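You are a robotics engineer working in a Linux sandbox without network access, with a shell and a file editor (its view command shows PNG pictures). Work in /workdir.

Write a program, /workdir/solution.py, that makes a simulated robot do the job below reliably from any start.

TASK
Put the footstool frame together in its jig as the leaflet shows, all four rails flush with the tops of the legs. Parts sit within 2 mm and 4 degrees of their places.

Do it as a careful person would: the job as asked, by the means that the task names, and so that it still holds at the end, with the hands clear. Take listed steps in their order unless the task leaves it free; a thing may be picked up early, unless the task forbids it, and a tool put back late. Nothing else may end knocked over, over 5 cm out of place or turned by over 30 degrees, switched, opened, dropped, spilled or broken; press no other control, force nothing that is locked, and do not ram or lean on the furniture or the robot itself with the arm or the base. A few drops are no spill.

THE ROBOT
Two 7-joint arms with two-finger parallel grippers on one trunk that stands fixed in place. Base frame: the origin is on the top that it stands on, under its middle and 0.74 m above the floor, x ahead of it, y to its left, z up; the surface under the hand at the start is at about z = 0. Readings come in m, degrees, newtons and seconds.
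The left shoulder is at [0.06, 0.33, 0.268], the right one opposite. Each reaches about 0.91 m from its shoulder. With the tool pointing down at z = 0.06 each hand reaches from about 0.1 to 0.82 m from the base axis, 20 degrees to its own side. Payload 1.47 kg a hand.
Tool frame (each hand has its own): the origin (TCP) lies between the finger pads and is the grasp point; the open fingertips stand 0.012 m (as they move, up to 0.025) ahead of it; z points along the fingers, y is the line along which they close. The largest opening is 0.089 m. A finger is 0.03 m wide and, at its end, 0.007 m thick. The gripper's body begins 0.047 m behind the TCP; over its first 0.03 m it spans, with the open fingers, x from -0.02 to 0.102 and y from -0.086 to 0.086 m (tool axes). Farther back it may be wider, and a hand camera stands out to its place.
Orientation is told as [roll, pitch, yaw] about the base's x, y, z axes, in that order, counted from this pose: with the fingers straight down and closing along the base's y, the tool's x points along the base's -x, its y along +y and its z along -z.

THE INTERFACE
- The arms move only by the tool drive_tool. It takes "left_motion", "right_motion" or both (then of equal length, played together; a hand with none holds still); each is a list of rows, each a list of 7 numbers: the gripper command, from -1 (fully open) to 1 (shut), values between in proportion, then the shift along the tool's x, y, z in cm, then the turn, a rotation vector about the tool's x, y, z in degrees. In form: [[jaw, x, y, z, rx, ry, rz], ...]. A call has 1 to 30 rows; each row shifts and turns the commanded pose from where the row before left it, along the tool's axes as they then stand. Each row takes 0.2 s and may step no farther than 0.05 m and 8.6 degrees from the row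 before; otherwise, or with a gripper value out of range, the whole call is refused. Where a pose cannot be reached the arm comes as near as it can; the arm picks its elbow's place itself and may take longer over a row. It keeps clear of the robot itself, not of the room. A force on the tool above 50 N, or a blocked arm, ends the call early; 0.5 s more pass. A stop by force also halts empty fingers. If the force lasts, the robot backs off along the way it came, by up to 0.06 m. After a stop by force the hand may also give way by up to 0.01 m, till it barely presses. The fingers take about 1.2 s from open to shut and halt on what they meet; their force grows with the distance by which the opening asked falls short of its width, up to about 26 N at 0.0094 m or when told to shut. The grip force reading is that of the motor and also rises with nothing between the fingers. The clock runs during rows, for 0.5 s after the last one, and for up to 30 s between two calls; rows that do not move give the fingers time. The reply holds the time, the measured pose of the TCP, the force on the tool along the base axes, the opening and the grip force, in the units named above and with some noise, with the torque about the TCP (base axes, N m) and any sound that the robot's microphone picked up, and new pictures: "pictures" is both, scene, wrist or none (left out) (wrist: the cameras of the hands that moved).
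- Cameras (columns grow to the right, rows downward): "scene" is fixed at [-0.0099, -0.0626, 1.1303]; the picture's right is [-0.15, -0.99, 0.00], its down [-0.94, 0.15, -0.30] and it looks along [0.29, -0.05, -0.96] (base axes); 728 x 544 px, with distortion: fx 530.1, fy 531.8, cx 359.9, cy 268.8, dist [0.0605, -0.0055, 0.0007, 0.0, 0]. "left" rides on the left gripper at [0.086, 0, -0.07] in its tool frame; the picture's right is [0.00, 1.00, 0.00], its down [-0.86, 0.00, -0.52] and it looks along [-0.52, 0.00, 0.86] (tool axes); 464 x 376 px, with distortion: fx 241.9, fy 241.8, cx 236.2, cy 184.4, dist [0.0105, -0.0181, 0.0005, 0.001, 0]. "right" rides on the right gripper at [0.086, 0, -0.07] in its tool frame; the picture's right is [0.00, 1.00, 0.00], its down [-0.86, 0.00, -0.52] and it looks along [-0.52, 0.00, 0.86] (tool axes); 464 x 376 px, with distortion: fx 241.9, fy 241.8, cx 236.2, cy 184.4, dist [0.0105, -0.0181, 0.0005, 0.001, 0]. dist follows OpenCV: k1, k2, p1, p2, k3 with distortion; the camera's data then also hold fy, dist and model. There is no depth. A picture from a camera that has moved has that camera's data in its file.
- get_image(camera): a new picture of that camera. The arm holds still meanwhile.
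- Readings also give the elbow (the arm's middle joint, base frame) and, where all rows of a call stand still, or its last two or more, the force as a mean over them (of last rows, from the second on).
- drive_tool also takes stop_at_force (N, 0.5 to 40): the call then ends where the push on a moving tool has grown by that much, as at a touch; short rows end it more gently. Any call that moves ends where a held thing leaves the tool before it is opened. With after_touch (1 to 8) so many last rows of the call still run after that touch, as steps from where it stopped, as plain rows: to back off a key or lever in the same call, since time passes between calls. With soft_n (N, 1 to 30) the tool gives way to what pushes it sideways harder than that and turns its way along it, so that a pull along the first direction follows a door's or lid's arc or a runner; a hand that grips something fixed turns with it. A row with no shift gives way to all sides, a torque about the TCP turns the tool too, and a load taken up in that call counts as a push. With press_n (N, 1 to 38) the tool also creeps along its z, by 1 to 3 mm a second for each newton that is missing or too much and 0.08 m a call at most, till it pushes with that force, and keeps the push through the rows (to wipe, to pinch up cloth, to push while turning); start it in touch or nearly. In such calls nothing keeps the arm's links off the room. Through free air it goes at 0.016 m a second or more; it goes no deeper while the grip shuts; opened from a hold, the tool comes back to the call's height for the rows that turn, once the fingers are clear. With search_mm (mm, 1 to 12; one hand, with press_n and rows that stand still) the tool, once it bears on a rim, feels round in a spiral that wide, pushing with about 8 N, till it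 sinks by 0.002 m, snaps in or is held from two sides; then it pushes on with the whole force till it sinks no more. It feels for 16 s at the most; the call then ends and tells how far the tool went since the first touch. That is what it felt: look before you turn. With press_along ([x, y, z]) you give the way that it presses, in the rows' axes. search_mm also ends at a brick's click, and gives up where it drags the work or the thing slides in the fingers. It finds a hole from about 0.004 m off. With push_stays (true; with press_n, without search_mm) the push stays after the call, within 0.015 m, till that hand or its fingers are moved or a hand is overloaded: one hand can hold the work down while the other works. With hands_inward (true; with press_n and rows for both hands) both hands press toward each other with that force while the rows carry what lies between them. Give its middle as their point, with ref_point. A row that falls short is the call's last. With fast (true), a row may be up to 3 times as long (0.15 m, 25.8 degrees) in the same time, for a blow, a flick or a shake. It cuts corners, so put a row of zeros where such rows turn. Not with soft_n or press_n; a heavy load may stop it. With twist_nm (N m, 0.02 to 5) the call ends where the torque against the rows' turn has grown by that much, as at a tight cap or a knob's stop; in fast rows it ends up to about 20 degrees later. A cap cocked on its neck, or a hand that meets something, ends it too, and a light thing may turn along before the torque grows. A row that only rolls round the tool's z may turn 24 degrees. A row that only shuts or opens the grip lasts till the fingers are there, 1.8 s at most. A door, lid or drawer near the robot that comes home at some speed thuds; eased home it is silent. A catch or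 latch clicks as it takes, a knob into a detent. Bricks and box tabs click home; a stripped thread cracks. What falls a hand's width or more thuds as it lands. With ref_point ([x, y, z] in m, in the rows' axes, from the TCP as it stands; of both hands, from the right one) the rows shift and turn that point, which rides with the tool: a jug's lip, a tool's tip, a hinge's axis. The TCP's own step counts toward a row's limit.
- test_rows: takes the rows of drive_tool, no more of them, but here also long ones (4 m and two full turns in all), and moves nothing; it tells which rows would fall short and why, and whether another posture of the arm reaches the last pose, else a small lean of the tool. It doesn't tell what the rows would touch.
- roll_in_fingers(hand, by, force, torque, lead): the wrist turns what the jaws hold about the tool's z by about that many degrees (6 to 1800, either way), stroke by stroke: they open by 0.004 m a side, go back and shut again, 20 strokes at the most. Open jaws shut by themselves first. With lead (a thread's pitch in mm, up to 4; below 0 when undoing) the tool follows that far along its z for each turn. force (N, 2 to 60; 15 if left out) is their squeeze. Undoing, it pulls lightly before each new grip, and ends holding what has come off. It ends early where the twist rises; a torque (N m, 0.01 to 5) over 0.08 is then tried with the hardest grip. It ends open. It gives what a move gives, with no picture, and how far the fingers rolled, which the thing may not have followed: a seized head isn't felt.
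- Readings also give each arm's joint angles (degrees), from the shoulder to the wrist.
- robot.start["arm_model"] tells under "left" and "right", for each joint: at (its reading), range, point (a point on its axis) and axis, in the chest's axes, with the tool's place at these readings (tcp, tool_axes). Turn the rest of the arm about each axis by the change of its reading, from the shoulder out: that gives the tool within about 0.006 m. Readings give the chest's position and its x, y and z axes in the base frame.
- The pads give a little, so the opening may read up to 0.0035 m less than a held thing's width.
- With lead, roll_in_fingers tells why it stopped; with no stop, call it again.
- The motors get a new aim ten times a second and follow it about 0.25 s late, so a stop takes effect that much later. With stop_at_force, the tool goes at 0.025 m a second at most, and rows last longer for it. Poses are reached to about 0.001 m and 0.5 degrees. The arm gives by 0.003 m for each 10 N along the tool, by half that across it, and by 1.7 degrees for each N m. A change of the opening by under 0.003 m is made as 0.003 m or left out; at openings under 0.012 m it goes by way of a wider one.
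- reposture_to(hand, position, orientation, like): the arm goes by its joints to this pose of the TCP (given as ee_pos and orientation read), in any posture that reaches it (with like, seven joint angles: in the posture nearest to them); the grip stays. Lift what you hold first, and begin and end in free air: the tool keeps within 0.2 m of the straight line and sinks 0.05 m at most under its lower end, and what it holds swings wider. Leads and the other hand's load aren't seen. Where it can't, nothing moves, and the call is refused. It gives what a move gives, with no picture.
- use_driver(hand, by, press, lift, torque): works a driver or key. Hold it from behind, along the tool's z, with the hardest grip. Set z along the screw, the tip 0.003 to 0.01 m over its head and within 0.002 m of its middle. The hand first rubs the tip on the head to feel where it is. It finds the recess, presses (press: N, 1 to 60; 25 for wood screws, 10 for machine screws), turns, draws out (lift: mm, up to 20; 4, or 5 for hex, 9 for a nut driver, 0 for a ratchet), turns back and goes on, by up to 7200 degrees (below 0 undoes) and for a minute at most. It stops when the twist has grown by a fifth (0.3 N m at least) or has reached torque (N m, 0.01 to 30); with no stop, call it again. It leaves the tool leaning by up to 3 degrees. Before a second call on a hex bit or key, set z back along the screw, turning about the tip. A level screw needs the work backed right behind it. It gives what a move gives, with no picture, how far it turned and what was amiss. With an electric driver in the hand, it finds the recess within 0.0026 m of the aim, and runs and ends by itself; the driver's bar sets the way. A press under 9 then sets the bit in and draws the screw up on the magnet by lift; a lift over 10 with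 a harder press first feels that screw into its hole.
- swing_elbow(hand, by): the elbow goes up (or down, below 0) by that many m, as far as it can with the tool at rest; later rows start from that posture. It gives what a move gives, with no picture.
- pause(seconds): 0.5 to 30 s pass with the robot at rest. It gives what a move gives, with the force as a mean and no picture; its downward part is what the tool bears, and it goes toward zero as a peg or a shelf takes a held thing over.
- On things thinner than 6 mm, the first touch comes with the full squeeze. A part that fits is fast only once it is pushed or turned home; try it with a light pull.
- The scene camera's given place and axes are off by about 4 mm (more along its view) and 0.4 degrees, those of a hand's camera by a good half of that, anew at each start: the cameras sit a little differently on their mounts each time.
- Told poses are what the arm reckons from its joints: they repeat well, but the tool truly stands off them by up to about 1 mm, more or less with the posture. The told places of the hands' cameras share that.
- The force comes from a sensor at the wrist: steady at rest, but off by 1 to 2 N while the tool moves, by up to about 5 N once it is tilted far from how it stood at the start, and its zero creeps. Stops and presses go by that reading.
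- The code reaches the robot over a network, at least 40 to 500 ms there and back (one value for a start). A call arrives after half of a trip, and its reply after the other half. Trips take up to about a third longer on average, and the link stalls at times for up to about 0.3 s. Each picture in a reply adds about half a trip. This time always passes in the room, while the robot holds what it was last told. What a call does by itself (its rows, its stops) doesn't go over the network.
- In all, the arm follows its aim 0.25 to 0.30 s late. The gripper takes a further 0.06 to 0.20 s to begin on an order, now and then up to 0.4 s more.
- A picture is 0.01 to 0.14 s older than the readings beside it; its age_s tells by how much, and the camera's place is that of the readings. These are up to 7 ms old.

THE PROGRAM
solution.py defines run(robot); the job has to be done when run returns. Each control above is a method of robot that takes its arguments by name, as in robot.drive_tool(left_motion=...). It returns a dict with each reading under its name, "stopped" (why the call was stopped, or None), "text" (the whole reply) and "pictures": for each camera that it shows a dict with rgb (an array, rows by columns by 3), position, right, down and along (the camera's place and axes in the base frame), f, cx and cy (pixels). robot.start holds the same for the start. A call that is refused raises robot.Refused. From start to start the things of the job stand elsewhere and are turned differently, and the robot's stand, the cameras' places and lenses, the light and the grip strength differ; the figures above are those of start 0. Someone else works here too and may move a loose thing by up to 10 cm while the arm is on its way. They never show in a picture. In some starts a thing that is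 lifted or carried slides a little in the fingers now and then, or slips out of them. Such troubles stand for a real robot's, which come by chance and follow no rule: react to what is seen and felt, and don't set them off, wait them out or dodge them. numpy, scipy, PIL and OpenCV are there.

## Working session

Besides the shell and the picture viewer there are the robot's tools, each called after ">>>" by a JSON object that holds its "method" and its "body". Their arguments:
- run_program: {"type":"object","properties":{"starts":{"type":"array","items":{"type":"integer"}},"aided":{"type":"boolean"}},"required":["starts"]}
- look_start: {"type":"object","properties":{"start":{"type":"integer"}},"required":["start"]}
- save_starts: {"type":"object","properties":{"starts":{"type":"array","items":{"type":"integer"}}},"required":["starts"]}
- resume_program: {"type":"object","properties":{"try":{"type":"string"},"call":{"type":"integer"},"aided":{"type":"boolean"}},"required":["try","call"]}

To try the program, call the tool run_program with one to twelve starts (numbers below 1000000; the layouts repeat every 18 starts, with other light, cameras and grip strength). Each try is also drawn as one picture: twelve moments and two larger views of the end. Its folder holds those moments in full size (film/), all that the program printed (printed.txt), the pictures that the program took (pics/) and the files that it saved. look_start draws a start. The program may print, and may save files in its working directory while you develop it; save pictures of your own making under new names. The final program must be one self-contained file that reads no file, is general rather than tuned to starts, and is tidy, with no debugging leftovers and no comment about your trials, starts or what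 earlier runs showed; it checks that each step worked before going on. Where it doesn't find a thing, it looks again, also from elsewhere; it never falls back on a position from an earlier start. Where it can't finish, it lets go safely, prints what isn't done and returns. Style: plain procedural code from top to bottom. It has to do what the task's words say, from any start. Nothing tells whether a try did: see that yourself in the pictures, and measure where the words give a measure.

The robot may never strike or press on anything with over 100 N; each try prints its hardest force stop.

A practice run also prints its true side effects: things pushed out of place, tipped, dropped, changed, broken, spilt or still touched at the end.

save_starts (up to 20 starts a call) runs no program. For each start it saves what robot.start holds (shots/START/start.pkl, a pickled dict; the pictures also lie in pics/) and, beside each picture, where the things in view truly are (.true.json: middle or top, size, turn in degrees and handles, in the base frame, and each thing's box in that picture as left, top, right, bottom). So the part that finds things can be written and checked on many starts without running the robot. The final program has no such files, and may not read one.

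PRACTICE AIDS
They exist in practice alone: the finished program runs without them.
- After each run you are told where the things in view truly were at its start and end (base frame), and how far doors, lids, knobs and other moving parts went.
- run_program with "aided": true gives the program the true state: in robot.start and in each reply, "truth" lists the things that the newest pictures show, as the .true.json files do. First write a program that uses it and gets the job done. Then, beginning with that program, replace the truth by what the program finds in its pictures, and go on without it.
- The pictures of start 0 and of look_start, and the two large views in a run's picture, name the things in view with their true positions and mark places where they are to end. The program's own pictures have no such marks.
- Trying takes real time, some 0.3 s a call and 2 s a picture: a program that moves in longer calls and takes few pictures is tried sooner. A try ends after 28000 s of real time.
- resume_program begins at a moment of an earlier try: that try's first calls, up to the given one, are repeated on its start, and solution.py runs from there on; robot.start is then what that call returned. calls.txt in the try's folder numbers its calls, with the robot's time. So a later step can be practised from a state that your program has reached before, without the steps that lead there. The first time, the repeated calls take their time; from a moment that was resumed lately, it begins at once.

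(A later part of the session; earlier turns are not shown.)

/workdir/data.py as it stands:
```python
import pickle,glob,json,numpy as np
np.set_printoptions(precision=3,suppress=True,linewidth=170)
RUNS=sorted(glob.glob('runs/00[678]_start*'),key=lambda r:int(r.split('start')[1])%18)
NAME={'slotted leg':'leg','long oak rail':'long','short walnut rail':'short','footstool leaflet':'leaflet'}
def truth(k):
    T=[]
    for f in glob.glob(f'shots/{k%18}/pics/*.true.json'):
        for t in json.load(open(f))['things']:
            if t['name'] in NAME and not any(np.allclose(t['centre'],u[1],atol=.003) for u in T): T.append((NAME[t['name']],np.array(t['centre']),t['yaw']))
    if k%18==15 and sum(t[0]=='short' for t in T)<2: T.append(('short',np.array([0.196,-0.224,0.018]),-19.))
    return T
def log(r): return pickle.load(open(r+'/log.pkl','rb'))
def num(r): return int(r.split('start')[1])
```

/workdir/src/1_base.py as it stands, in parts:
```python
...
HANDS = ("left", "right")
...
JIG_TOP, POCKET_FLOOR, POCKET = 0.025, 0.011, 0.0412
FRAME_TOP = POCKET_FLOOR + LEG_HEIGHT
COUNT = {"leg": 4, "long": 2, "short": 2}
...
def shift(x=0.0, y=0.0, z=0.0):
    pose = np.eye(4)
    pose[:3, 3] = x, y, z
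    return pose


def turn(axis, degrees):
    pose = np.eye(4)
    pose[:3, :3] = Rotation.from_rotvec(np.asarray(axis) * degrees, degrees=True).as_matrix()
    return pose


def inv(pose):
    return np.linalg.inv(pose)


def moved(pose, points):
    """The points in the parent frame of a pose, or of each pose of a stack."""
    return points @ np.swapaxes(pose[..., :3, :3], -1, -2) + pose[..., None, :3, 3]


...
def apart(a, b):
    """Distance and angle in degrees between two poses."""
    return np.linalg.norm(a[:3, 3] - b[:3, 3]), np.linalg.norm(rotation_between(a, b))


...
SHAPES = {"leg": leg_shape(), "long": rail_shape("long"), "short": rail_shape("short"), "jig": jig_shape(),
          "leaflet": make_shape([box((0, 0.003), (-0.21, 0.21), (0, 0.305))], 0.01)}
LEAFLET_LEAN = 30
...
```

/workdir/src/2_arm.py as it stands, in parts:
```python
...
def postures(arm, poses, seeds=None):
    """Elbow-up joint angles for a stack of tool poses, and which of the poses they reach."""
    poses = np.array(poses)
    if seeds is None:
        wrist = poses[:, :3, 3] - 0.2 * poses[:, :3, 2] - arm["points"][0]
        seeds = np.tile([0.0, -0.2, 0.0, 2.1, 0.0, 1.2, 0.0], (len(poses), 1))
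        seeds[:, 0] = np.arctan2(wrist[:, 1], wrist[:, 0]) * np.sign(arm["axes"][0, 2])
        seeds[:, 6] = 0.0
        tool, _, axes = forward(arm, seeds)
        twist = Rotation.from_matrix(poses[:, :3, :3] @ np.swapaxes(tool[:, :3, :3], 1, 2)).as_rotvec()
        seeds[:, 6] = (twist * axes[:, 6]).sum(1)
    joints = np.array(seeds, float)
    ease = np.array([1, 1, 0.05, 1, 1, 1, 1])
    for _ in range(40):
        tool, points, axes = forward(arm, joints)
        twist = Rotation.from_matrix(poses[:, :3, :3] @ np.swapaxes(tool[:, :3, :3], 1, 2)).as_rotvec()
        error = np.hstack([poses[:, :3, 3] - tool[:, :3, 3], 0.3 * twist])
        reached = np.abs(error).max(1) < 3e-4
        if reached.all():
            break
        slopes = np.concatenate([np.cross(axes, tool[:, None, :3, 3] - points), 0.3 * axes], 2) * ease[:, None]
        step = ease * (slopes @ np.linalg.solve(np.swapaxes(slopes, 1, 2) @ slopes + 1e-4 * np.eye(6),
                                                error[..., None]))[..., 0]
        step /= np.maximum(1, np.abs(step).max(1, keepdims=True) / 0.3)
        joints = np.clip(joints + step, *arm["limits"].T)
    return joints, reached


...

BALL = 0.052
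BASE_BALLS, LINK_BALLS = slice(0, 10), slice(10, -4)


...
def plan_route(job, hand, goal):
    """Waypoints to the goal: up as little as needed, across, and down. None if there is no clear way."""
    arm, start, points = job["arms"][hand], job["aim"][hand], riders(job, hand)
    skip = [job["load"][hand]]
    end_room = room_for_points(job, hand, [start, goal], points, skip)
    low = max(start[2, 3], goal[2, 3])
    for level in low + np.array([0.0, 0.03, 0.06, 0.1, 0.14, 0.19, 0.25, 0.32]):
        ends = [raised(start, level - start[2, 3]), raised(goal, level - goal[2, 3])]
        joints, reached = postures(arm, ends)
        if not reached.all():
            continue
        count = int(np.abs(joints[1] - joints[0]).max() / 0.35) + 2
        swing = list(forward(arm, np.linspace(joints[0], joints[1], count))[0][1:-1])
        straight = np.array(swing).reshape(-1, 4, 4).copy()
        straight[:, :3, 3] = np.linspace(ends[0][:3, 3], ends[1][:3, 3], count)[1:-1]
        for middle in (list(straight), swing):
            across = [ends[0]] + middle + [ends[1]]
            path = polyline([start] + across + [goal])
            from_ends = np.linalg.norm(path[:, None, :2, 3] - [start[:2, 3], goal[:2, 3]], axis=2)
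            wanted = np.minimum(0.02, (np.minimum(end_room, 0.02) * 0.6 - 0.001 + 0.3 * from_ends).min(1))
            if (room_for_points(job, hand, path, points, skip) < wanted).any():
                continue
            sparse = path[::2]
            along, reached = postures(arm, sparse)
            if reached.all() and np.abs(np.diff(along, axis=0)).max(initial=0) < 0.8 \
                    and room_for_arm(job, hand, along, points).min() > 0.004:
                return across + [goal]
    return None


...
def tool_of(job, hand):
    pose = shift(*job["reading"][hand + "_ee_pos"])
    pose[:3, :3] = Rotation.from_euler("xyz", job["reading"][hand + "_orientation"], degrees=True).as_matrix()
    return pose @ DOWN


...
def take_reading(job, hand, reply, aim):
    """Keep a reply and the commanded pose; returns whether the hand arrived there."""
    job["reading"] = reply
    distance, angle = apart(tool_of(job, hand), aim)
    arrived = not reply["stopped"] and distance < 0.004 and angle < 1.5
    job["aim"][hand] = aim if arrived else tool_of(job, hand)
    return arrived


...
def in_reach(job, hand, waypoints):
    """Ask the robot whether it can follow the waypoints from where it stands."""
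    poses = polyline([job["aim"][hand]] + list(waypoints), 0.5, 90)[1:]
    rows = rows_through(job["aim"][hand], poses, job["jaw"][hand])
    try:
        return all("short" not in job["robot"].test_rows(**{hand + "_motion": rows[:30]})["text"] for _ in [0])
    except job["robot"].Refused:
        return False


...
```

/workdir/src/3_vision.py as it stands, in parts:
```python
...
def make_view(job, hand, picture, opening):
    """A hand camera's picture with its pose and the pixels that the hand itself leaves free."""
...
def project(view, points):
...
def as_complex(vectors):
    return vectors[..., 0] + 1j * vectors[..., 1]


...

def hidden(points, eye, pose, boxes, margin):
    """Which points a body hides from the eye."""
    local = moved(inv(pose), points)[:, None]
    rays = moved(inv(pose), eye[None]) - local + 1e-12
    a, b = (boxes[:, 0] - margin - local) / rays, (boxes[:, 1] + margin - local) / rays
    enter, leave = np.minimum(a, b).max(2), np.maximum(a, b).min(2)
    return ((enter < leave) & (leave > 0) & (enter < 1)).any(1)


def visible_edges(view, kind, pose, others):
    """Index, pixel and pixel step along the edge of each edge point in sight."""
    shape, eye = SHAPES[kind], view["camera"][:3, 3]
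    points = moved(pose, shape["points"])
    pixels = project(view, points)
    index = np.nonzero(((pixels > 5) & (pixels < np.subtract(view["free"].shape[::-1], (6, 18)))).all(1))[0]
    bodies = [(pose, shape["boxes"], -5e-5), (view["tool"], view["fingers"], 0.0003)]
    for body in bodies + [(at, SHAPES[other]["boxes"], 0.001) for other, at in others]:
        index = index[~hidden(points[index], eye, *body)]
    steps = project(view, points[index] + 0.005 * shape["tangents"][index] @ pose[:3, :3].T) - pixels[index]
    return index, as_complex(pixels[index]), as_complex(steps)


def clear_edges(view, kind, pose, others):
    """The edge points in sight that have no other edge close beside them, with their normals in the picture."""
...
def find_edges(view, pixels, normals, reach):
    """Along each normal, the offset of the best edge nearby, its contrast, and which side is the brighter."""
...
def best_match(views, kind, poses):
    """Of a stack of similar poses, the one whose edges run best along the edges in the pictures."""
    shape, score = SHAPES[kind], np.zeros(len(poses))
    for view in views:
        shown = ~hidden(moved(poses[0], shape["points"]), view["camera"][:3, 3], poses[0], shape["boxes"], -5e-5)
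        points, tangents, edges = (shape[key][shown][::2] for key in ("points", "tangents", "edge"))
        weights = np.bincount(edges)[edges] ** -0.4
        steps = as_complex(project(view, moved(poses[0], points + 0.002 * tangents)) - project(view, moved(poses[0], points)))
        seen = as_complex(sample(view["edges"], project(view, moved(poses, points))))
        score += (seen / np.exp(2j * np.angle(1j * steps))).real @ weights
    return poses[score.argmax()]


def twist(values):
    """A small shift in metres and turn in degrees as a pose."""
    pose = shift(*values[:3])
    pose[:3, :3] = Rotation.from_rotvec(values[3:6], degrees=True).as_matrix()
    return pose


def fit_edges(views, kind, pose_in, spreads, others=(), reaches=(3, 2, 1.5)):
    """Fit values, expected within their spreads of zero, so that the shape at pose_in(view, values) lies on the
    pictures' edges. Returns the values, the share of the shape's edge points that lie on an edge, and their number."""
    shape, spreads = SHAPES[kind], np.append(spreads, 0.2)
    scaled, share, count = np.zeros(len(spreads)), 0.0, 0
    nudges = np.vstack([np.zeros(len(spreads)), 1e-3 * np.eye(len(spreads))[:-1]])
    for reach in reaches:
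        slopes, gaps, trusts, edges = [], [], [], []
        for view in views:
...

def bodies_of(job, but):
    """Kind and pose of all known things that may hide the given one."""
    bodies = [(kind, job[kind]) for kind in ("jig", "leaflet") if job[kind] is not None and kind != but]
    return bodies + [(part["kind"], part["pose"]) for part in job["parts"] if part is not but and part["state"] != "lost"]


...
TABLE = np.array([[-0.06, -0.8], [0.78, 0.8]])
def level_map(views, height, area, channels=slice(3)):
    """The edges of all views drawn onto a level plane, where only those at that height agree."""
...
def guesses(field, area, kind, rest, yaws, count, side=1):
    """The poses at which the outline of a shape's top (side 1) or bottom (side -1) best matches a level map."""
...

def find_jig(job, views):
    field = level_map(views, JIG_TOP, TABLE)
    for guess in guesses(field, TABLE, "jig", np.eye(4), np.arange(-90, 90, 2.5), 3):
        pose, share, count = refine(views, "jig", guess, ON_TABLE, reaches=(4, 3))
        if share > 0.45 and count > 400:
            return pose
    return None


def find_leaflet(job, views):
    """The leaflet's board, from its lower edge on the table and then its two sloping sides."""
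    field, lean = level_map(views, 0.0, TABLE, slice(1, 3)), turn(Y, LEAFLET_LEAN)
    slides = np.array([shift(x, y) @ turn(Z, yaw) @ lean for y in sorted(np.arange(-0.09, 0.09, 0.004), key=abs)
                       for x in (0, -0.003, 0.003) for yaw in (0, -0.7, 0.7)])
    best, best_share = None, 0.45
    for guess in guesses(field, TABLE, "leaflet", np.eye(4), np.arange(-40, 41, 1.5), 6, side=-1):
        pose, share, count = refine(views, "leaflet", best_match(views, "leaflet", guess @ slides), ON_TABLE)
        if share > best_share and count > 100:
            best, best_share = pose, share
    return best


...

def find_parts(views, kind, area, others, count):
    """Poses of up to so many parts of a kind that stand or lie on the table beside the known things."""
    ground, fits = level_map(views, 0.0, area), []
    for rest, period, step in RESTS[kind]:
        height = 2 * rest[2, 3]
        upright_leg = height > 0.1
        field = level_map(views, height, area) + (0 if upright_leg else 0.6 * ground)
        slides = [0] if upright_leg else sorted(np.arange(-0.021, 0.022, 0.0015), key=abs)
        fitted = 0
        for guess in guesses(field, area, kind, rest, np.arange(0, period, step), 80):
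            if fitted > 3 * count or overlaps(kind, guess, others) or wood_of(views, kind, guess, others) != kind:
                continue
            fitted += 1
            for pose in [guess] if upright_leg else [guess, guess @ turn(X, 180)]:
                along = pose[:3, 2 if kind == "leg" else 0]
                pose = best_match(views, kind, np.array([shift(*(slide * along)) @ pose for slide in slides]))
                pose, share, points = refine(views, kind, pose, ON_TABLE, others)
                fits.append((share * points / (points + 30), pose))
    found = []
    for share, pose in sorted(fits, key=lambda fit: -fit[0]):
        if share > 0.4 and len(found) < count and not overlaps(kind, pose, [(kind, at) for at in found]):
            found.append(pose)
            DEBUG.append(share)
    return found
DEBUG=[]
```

View /workdir/tmp/m.png

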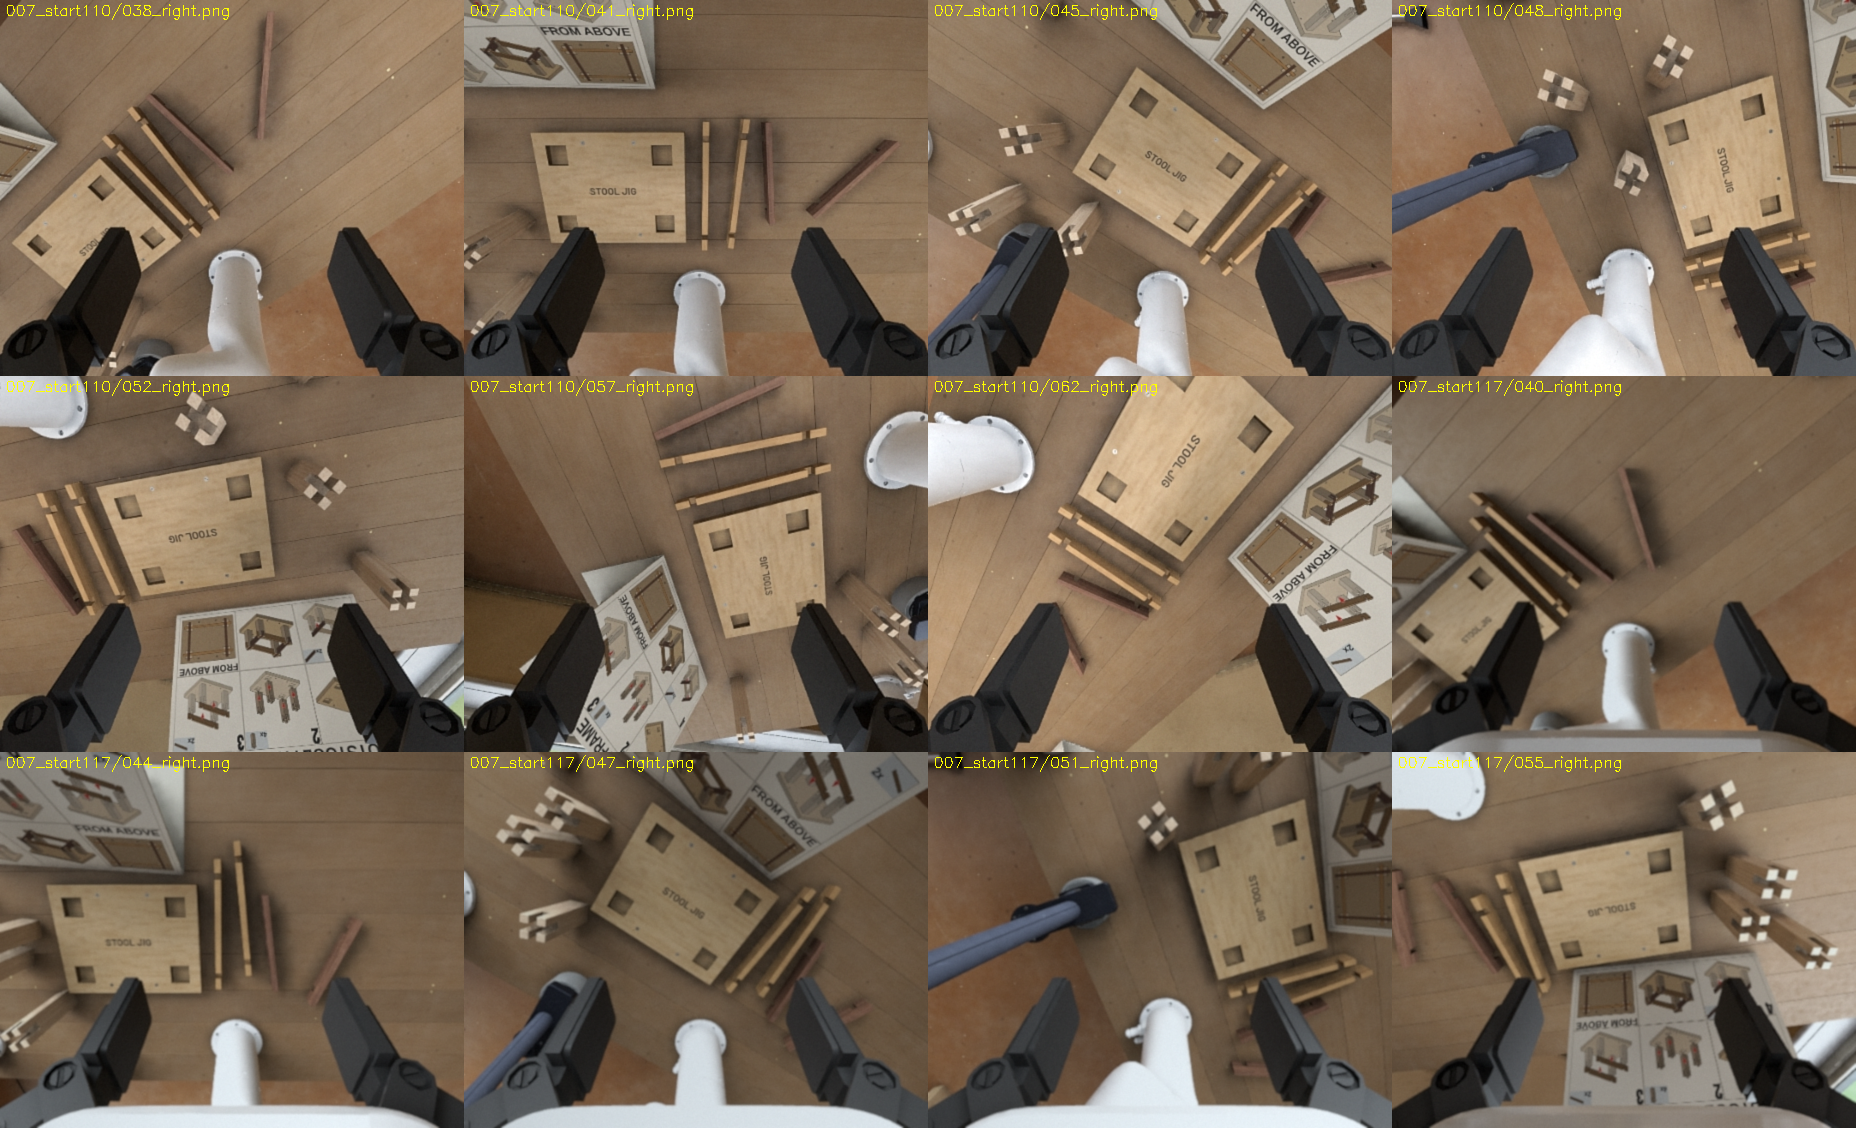

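```bash
cd /workdir && python - <<'E'
s=open('src/3_vision.py').read()
# multi-body fit
i=s.index('def fit_edges(');j=s.index('def bodies_of(')
s=s[:i]+'''def fit_edges(views, bodies, move, spreads, others=(), reaches=(3, 2, 1.5)):
    """Fit values, expected within their spreads of zero, so that the bodies, moved by move(view, values), lie on
    the pictures' edges. Returns the values, the share of edge points that found an edge, and how many are in sight.
    One more value, fitted along, is how far blur pushes every edge toward its brighter side."""
    spreads = np.append(spreads, 0.2)
    scaled, share, count = np.zeros(len(spreads)), 0.0, 0
    nudges = np.vstack([np.zeros(len(spreads)), 1e-3 * np.eye(len(spreads))[:-1]])
    for reach in reaches:
        slopes, gaps, trusts, edges = [], [], [], []
        for view in views:
            if not any(in_sight(view, *body) for body in bodies):
                continue
            moves = np.array([move(view, values[:-1]) for values in (scaled + nudges) * spreads])
            for number, (kind, pose) in enumerate(bodies):
                rest = [(other, moves[0] @ at) for other, at in bodies if at is not pose]
                index, pixels, normals = clear_edges(view, kind, moves[0] @ pose, rest + list(others))
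                if len(index) < 8:
                    continue
                offsets, contrast, brighter = find_edges(view, pixels, normals, reach)
                across = (as_complex(project(view, moved(moves @ pose, SHAPES[kind]["points"][index]))) / normals).real
                slopes.append(np.column_stack([(across[1:] - across[0]).T / 1e-3, brighter * spreads[-1]]))
                gaps.append(offsets - brighter * spreads[-1] * scaled[-1])
                trusts.append(np.clip(contrast / 0.04 - 0.7, 0, 1))
                edges.append(SHAPES[kind]["edge"][index] + 100 * number)
        if not slopes:
            return np.zeros(len(spreads) - 1), 0.0, 0
        slopes, gaps, trusts, edges = map(np.concatenate, (slopes, gaps, trusts, edges))
        step = np.zeros(len(spreads))
        for width in reach * np.array([1, 0.7, 0.5, 0.35, 0.3, 0.3]):
            weights = trusts / (1 + ((gaps - slopes @ step) / width) ** 2) ** 2
            step = np.linalg.solve(slopes.T @ (slopes * weights[:, None]) + np.eye(len(step)),
                                   slopes.T @ (weights * gaps) - scaled)
        scaled += step
        share = np.average(trusts * (np.abs(gaps - slopes @ step) < 0.8), weights=np.bincount(edges)[edges] ** -0.4)
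        count = len(gaps)
    return (scaled * spreads)[:-1], share, count


def about(frame, values):
    """A small move, told in a frame, as it acts in the base frame."""
    return frame @ twist(values) @ inv(frame)


def refine(views, kind, pose, spreads, others=(), reaches=(3, 2, 1.5), frame=None):
    """A pose fitted to the pictures, with its share and count of edge points. The spreads hold in the frame given,
    or else along the base's axes at the pose."""
    frame = shift(*pose[:3, 3]) if frame is None else frame
    values, share, count = fit_edges(views, [(kind, pose)], lambda _, change: about(frame, change), spreads, others, reaches)
    return about(frame, values) @ pose, share, count


ON_TABLE = (0.005, 0.005, 0.0005, 0.05, 0.05, 4)


def calibrate_cameras(job, views):
    """Find how each camera sits on its mount, together with the jig's pose."""
    def move(view, values):
        return inv(about(view["camera"], values[6:12] if view["hand"] == "left" else values[12:])) @ about(job["jig"], values)

    spreads = (0.005, 0.005, 0.0005, 0.05, 0.05, 1) + (0.002, 0.002, 0.003, 0.2, 0.2, 0.25) * 2
    values = fit_edges(views, [("jig", job["jig"])], move, spreads, reaches=(4, 3, 2, 1.5))[0]
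    job["jig"] = job["jig"] @ twist(values)
    for hand, error in zip(HANDS, (twist(values[6:12]), twist(values[12:]))):
        job["camera_error"][hand] = job["camera_error"][hand] @ error
        for view in views:
            if view["hand"] == hand:
                view["camera"] = view["camera"] @ error


def locate(job, view):
    """Correct a view's pose so that the jig and what sits in it appear where they are known to be."""
    fixed = [("jig", job["jig"])] + [(part["kind"], part["pose"]) for part in job["parts"] if part["state"] == "seated"]
    others = [(part["kind"], part["pose"]) for part in job["parts"] if part["state"] in ("loose", "held")]
    values, share, count = fit_edges([view], fixed, lambda _, change: inv(about(view["tool"], change)),
                                     (0.001, 0.001, 0.001, 0.1, 0.1, 0.15), others)
    if share < 0.5 or count < 40:
        return False
    correction = about(view["tool"], values)
    view["tool"], view["camera"] = correction @ view["tool"], correction @ view["camera"]
    note('locate', (values * [1e3, 1e3, 1e3, 1, 1, 1]).round(2), round(share, 2), count)  # dev
    return True


'''+s[j:]
s=s.replace('''def hidden(points''','''def in_sight(view, kind, pose):
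    pixels = project(view, moved(pose, SHAPES[kind]["points"][::7]))
    return ((pixels > 0) & (pixels < view["free"].shape[::-1])).all(1).any()


def hidden(points''')
s=s.replace('''    for view in views:
        shown = ~hidden(moved(poses[0]''','''    for view in views:
        if not in_sight(view, kind, poses[0]):
            continue
        shown = ~hidden(moved(poses[0]''')
s=s.replace('''[(at, SHAPES[other]["boxes"], 0.001) for other, at in others]''','''[(at, SHAPES[other]["boxes"], 0.002) for other, at in others]''')
s=s.replace('''        slides = [0] if upright_leg else sorted(np.arange(-0.021, 0.022, 0.0015), key=abs)
''','')
s=s.replace('''                along = pose[:3, 2 if kind == "leg" else 0]
                pose = best_match(views, kind, np.array([shift(*(slide * along)) @ pose for slide in slides]))
                pose, share, points = refine(views, kind, pose, ON_TABLE, others)
''','''                pose, share, points = refine(views, kind, slid_to_match(views, kind, pose), ON_TABLE, others)
''')
s=s.replace('''def find_parts(''','''def steps(limit, step):
    """Values from -limit to limit, the smallest first."""
    return sorted(np.arange(-round(limit / step), round(limit / step) + 1) * step, key=abs)


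def slid_to_match(views, kind, pose):
    """The pose moved on the table, first across and then along the part, to where it matches best."""
    along = pose[:3, 2 if kind == "leg" else 0]
    if abs(along[2]) > 0.7:
        return pose
    across = np.cross(Z, along)
    pose = best_match(views, kind, np.array([shift(*(slide * across)) @ about(shift(*pose[:3, 3]), (0, 0, 0, 0, 0, yaw)) @ pose
                                             for slide in steps(0.015, 0.0015) for yaw in steps(3, 1)]))
    return best_match(views, kind, np.array([shift(*(slide * along)) @ pose for slide in steps(0.021, 0.0015)]))


def find_parts(''')
s=s.replace("for y in sorted(np.arange(-0.09, 0.09, 0.004), key=abs)","for y in steps(0.09, 0.004)").replace("for x in (0, -0.003, 0.003) for yaw in (0, -0.7, 0.7)","for x in steps(0.003, 0.003) for yaw in steps(0.7, 0.7)")
s=s.replace("            DEBUG.append(share)\n","            note('found', kind, show(pose), round(share, 2))  # dev\n").replace("DEBUG=[]\n","")
s=s.replace("def find_jig(job, views)","def find_jig(views)").replace("def find_leaflet(job, views)","def find_leaflet(views)")
open('src/3_vision.py','w').write(s)

s=open('src/2_arm.py').read()
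s=s.replace("        seeds[:, 6] = 0.0\n","")
s=s.replace('''return all("short" not in job["robot"].test_rows(**{hand + "_motion": rows[:30]})["text"] for _ in [0])''','''return "short" not in job["robot"].test_rows(**{hand + "_motion": rows[:30]})["text"]''')
s=s.replace('''    low = max(start[2, 3], goal[2, 3])
''','''    low = max(start[2, 3], goal[2, 3])
    if np.linalg.norm((start - goal)[:2, 3]) > 0.03 or apart(start, goal)[1] > 10:
        low = max(low, *(pose[2, 3] + OVER_PARTS - moved(pose, points)[:, 2].min() for pose in (start, goal)))
''')
s=s.replace('''BALL = 0.052
''','''BALL = 0.052
OVER_PARTS = FRAME_TOP + 0.02
''')
s=s.replace('''    job["aim"][hand] = aim if arrived else tool_of(job, hand)
''','''    job["aim"][hand] = aim if arrived else tool_of(job, hand)
    if not arrived: note('not arrived', hand, round(distance * 1000, 1), round(angle, 1), reply["stopped"])  # dev
''')
open('src/2_arm.py','w').write(s)
E
cat > src/0_dev.py <<'E'
import time as _time, pickle as _pickle
_T0=_time.time(); _LOG=[]; _JOB={}
def note(*a):
    t=_JOB['job']['reading']['t'] if 'job' in _JOB else 0
    print('[%.0f|%.0f]'%(t,_time.time()-_T0),*a,flush=True)
def show(p):
    import numpy as np
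    from scipy.spatial.transform import Rotation
    return '(%.1f %.1f %.1f | %.2f %.2f %.2f)'%(*(p[:3,3]*1000),*Rotation.from_matrix(p[:3,:3]).as_euler('xyz',degrees=True))
def keep(tag,view,job):
    import copy
    _LOG.append({'tag':tag,'hand':view['hand'],'picture':view['lens'],'reading':job['reading'],'opening':job['reading'][view['hand']+'_gripper_width'],
      'job':copy.deepcopy({k:v for k,v in job.items() if k not in('robot','reading')})})
def dump():
    _pickle.dump(_LOG,open('log.pkl','wb'))
E
cat > lib.py <<'E'
import os
os.environ['OMP_NUM_THREADS']=os.environ['OPENBLAS_NUM_THREADS']='1'
for f in ('0_dev','1_base','2_arm','3_vision','4_plan','5_task'):
    if os.path.exists(f'/workdir/src/{f}.py'): exec(compile(open(f'/workdir/src/{f}.py').read(),f,'exec'))
from data import *
E
cat > v4.py <<'E'
exec(open('lib.py').read())
import sys,time
D=[]
def note(*a):
    if a[0]=='found': D.append(a[-1])
for r in [RUNS[int(a)] for a in sys.argv[1:]]:
    job={'camera_error':{h:np.eye(4) for h in HANDS},'jig':None,'leaflet':None,'parts':[]}
    L=log(r);views=[make_view(job,h,p,op) for i,(h,p,t,op) in enumerate(L) if i%7<6]
    T=truth(num(r));t0=time.time()
    job['jig']=find_jig(views);calibrate_cameras(job,views);t1=time.time()
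    job['leaflet']=lf=find_leaflet(views);t2=time.time()
    tl=[t for t in T if t[0]=='leaflet'][0]
    s=f'{r[-8:]} lf '+('None' if lf is None else '%.0f'%np.linalg.norm(((lf@turn(Y,-30)@shift(0.093))[:2,3]-tl[1][:2])*1000))
    for kind in COUNT:
        D.clear();s+=' |'+kind
        for i,p in enumerate(find_parts(views,kind,TABLE,bodies_of(job,None),COUNT[kind])):
            d=min((np.linalg.norm(c-p[:3,3]),k,i) for i,(k,c,y) in enumerate(T))
            good=d[0]<0.004 and d[1]==kind and (p[2,2]>0.9 or p[2,3]<0.01)
            s+=f' {D[i]:.2f}'+('' if good else f'[{d[1]}{d[0]*1000:.0f} z{p[2,3]*1000:.0f} {p[2,2]:.0f}]')
            if i<COUNT[kind]: job['parts'].append({'kind':kind,'pose':p,'state':'loose'})
    print(s,'%.0fs'%(time.time()-t0),flush=True)
    pickle.dump(job,open(f'tmp/job{num(r)%18}.pkl','wb'))
E
python v4.py 0 1 2 3 4 5 6 7 8 > tmp/a.txt & python v4.py 9 10 11 12 13 14 15 16 17 > tmp/b.txt; wait; cat tmp/a.txt tmp/b.txt
```

```text
start108 lf 4 |leg 0.77 0.76 0.73 0.72 |long 0.90 0.88 |short 0.88 0.86 14s
6_start1 lf 2 |leg 0.80 0.79 0.76 0.76 |long 0.89 0.88 |short 0.86 0.79 16s
start110 lf 4 |leg 0.74 0.71 0.69 0.69 |long 0.85 0.81 |short 0.87 0.79 15s
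start111 lf 2 |leg 0.85 0.82[leg175 z75 1] 0.82 0.81 |long 0.80 0.80 |short 0.80 0.76 15s
start112 lf 4 |leg 0.89 0.86 0.85 0.83 |long 0.88 0.81 |short 0.89 0.89 16s
start113 lf 3 |leg 0.85 0.82 0.82 0.80 |long 0.86 0.79 |short 0.81 0.77 15s
start114 lf 524 |leg 0.85 0.84 0.83 0.82 |long 0.83 0.81 |short 0.87 0.85 16s
start117 lf 3 |leg 0.73 0.73 0.64[leg133 z74 1] 0.62 |long 0.82 0.78 |short 0.74 0.52 15s
start118 lf 2 |leg 0.89 0.85 0.85 0.83 |long 0.89 0.84 |short 0.82 0.80 16s
start119 lf 3 |leg 0.81 0.79 0.79 0.79 |long 0.86 0.84 |short 0.90 0.86 15s
start120 lf 3 |leg 0.86 0.84 0.81 0.74 |long 0.92 0.91 |short 0.86 0.84 17s
start121 lf 8 |leg 0.87 0.85 0.84 0.79 |long 0.92 0.91 |short 0.88 0.87 16s
start122 lf 3 |leg 0.81 0.80 0.78 0.77 |long 0.92 0.90 |short 0.89 0.80 16s
start123 lf 3 |leg 0.86 0.83 0.83 0.80 |long 0.90 0.90 |short 0.87 0.81 16s
start124 lf 3 |leg 0.89 0.86 0.84 0.84 |long 0.87 0.83 |short 0.80 0.77 14s
start125 lf 1 |leg 0.86 0.86 0.85 0.84 |long 0.88 0.87 |short 0.86 0.81 14sTraceback (most recent call last):
  File "/workdir/v4.py", line 10, in <module>
    job['jig']=find_jig(views);calibrate_cameras(job,views);t1=time.time()
                               ~~~~~~~~~~~~~~~~~^^^^^^^^^^^
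  File "3_vision", line 194, in calibrate_cameras
  File "3_vision", line 144, in fit_edges
  File "3_vision", line 144, in <genexpr>
  File "3_vision", line 56, in in_sight
  File "1_base", line 45, in moved
TypeError: 'NoneType' object is not subscriptable
```

```bash
cd /workdir && python - <<'E'
s=open('src/3_vision.py').read()
i=s.index('def calibrate_cameras(');j=s.index('def locate(')
s=s[:i]+s[j:]
i=s.index('def find_jig(');j=s.index('def find_leaflet(')
s=s[:i]+'''def find_jig(job, views):
    """Find the jig, and with it how each camera sits on its mount."""
    def move(view, values):
        error = values[6:12] if view["hand"] == "left" else values[12:]
        return inv(about(view["camera"], error)) @ about(guess, values)

    spreads = ON_TABLE + (0.002, 0.002, 0.003, 0.2, 0.2, 0.25) * 2
    for guess in guesses(level_map(views, JIG_TOP, TABLE), TABLE, "jig", np.eye(4), np.arange(-90, 90, 2.5), 3):
        values, share, count = fit_edges(views, [("jig", guess)], move, spreads, reaches=(4, 3, 2, 1.5))
        if share > 0.6 and count > 500:
            job["jig"] = guess @ twist(values)
            job["camera_error"] = {"left": twist(values[6:12]), "right": twist(values[12:])}
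            for view in views:
                view["camera"] = view["camera"] @ job["camera_error"][view["hand"]]
            note('jig', show(job["jig"]), round(share, 2), *map(show, job["camera_error"].values()))  # dev
            return


'''+s[j:]
open('src/3_vision.py','w').write(s)
E
cat > v5.py <<'E'
exec(open('lib.py').read())
import sys,time
for r in [RUNS[int(a)] for a in sys.argv[1:]]:
    job={'camera_error':{h:np.eye(4) for h in HANDS},'jig':None,'leaflet':None,'parts':[]}
    L=log(r);views=[make_view(job,h,p,op) for i,(h,p,t,op) in enumerate(L) if i%7<6]
    T=truth(num(r));find_jig(job,views)
    tl=[t for t in T if t[0]=='leaflet'][0]
    field, lean = level_map(views, 0.0, TABLE, slice(1, 3)), turn(Y, LEAFLET_LEAN)
    slides = np.array([shift(x, y) @ turn(Z, yaw) @ lean for y in steps(0.09, 0.004) for x in steps(0.003, 0.003) for yaw in steps(0.7, 0.7)])
    for guess in guesses(field, TABLE, "leaflet", np.eye(4), np.arange(-40, 41, 1.5), 6, side=-1):
        pose, share, count = refine(views, "leaflet", best_match(views, "leaflet", guess @ slides), ON_TABLE)
        print(show(guess),show(pose),round(share,2),count)
    P=shift(*tl[1][:2])@turn(Z,tl[2]+90)@shift(-0.093)@lean
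    print('true',show(P))
    P,share,count=refine(views,'leaflet',P,(0.005,0.005,0.003,0.1,2,2));print(show(P),share,count)
    ims=[]
    for v in views:
        im=v['lens']['rgb'][...,::-1].copy()
        for u in clear_edges(v,'leaflet',P,[])[1]: cv2.circle(im,(int(u.real+.5),int(u.imag+.5)),1,(0,0,255),-1)
        ims.append(im)
    cv2.imwrite('tmp/m.png',np.vstack([np.hstack(ims[1:5]),np.hstack(ims[7:11])]))
    cv2.imwrite('tmp/n.png',(abs(field)*300).clip(0,255).astype(np.uint8))
E
python v5.py 7 13 6
```

```text
[0|1] jig (329.8 49.7 0.1 | 0.00 -0.02 -0.01) 0.97 (2.5 -0.9 3.4 | -0.05 0.07 0.09) (-4.1 3.1 2.9 | -0.06 0.02 -0.25)
(528.0 -2.0 0.0 | 0.00 0.00 -2.50) (529.1 -3.2 1.2 | 0.00 29.99 -2.04) 0.66 539
(528.0 22.0 0.0 | 0.00 0.00 -2.50) (529.1 -3.2 1.2 | 0.00 29.99 -2.04) 0.66 539
(525.0 -38.0 0.0 | 0.00 0.00 -2.50) (529.1 -3.2 1.2 | 0.00 29.99 -2.05) 0.67 539
(531.0 82.0 0.0 | 0.00 0.00 -2.50) (529.1 -3.2 1.2 | 0.00 29.99 -2.05) 0.67 539
(522.0 -113.0 0.0 | 0.00 0.00 -2.50) (528.1 -24.2 0.6 | 0.00 30.00 -2.04) 0.43 545
(747.0 400.0 0.0 | 0.00 0.00 0.50) (749.6 471.5 -0.0 | 0.00 30.00 -0.13) 0.65 106
true (531.1 -2.8 0.0 | 0.00 30.00 -2.00)
(527.6 -3.4 5.0 | -0.00 29.68 -2.11) 0.9473637838933529 540
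[0|4] jig (330.4 50.2 0.0 | -0.04 -0.02 -0.06) 1.0 (0.3 -1.9 -2.7 | 0.10 0.08 0.33) (0.7 -0.9 1.1 | 0.19 -0.18 0.18)
(486.0 -8.0 0.0 | 0.00 0.00 -5.50) (489.4 -5.7 1.9 | 0.01 29.99 -6.39) 0.76 627
(483.0 -41.0 0.0 | 0.00 0.00 -7.00) (489.4 -5.8 1.9 | 0.01 29.99 -6.39) 0.76 627
(480.0 -65.0 0.0 | 0.00 0.00 -7.00) (489.4 -5.7 1.9 | 0.01 29.99 -6.39) 0.77 627
(492.0 37.0 0.0 | 0.00 0.00 -5.50) (489.4 -5.7 1.9 | 0.01 29.99 -6.39) 0.76 627
(495.0 64.0 0.0 | 0.00 0.00 -5.50) (489.4 -5.7 1.9 | 0.01 29.99 -6.39) 0.76 627
(498.0 91.0 0.0 | 0.00 0.00 -5.50) (490.3 3.6 0.9 | 0.00 30.00 -6.39) 0.68 634
true (491.5 -5.3 0.0 | 0.00 30.00 -6.00)
(488.6 -5.5 5.0 | 0.05 29.41 -6.27) 0.9232121909246251 627
[0|6] jig (330.1 49.5 -0.1 | -0.01 -0.01 0.06) 0.98 (-1.0 -0.1 0.4 | 0.06 -0.10 -0.01) (1.3 0.4 0.2 | -0.08 -0.09 -0.32)
(516.0 -23.0 0.0 | 0.00 0.00 -2.50) (518.6 -23.8 1.2 | 0.01 29.99 -3.23) 0.68 578
(519.0 7.0 0.0 | 0.00 0.00 -2.50) (518.5 -23.9 1.2 | 0.01 29.99 -3.23) 0.67 578
(519.0 19.0 0.0 | 0.00 0.00 -2.50) (518.5 -23.9 1.2 | 0.01 29.99 -3.23) 0.67 578
(513.0 -71.0 0.0 | 0.00 0.00 -2.50) (518.5 -23.9 1.2 | 0.01 29.99 -3.23) 0.68 578
(513.0 -59.0 0.0 | 0.00 0.00 -2.50) (518.5 -23.8 1.2 | 0.01 29.99 -3.23) 0.68 578
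(747.0 400.0 0.0 | 0.00 0.00 0.50) (748.8 444.0 -0.0 | 0.00 30.00 0.19) 0.68 126
true (521.1 -23.1 0.0 | 0.00 30.00 -3.00)
(517.7 -23.0 4.8 | -0.02 29.75 -3.17) 0.9259335156549161 571
```

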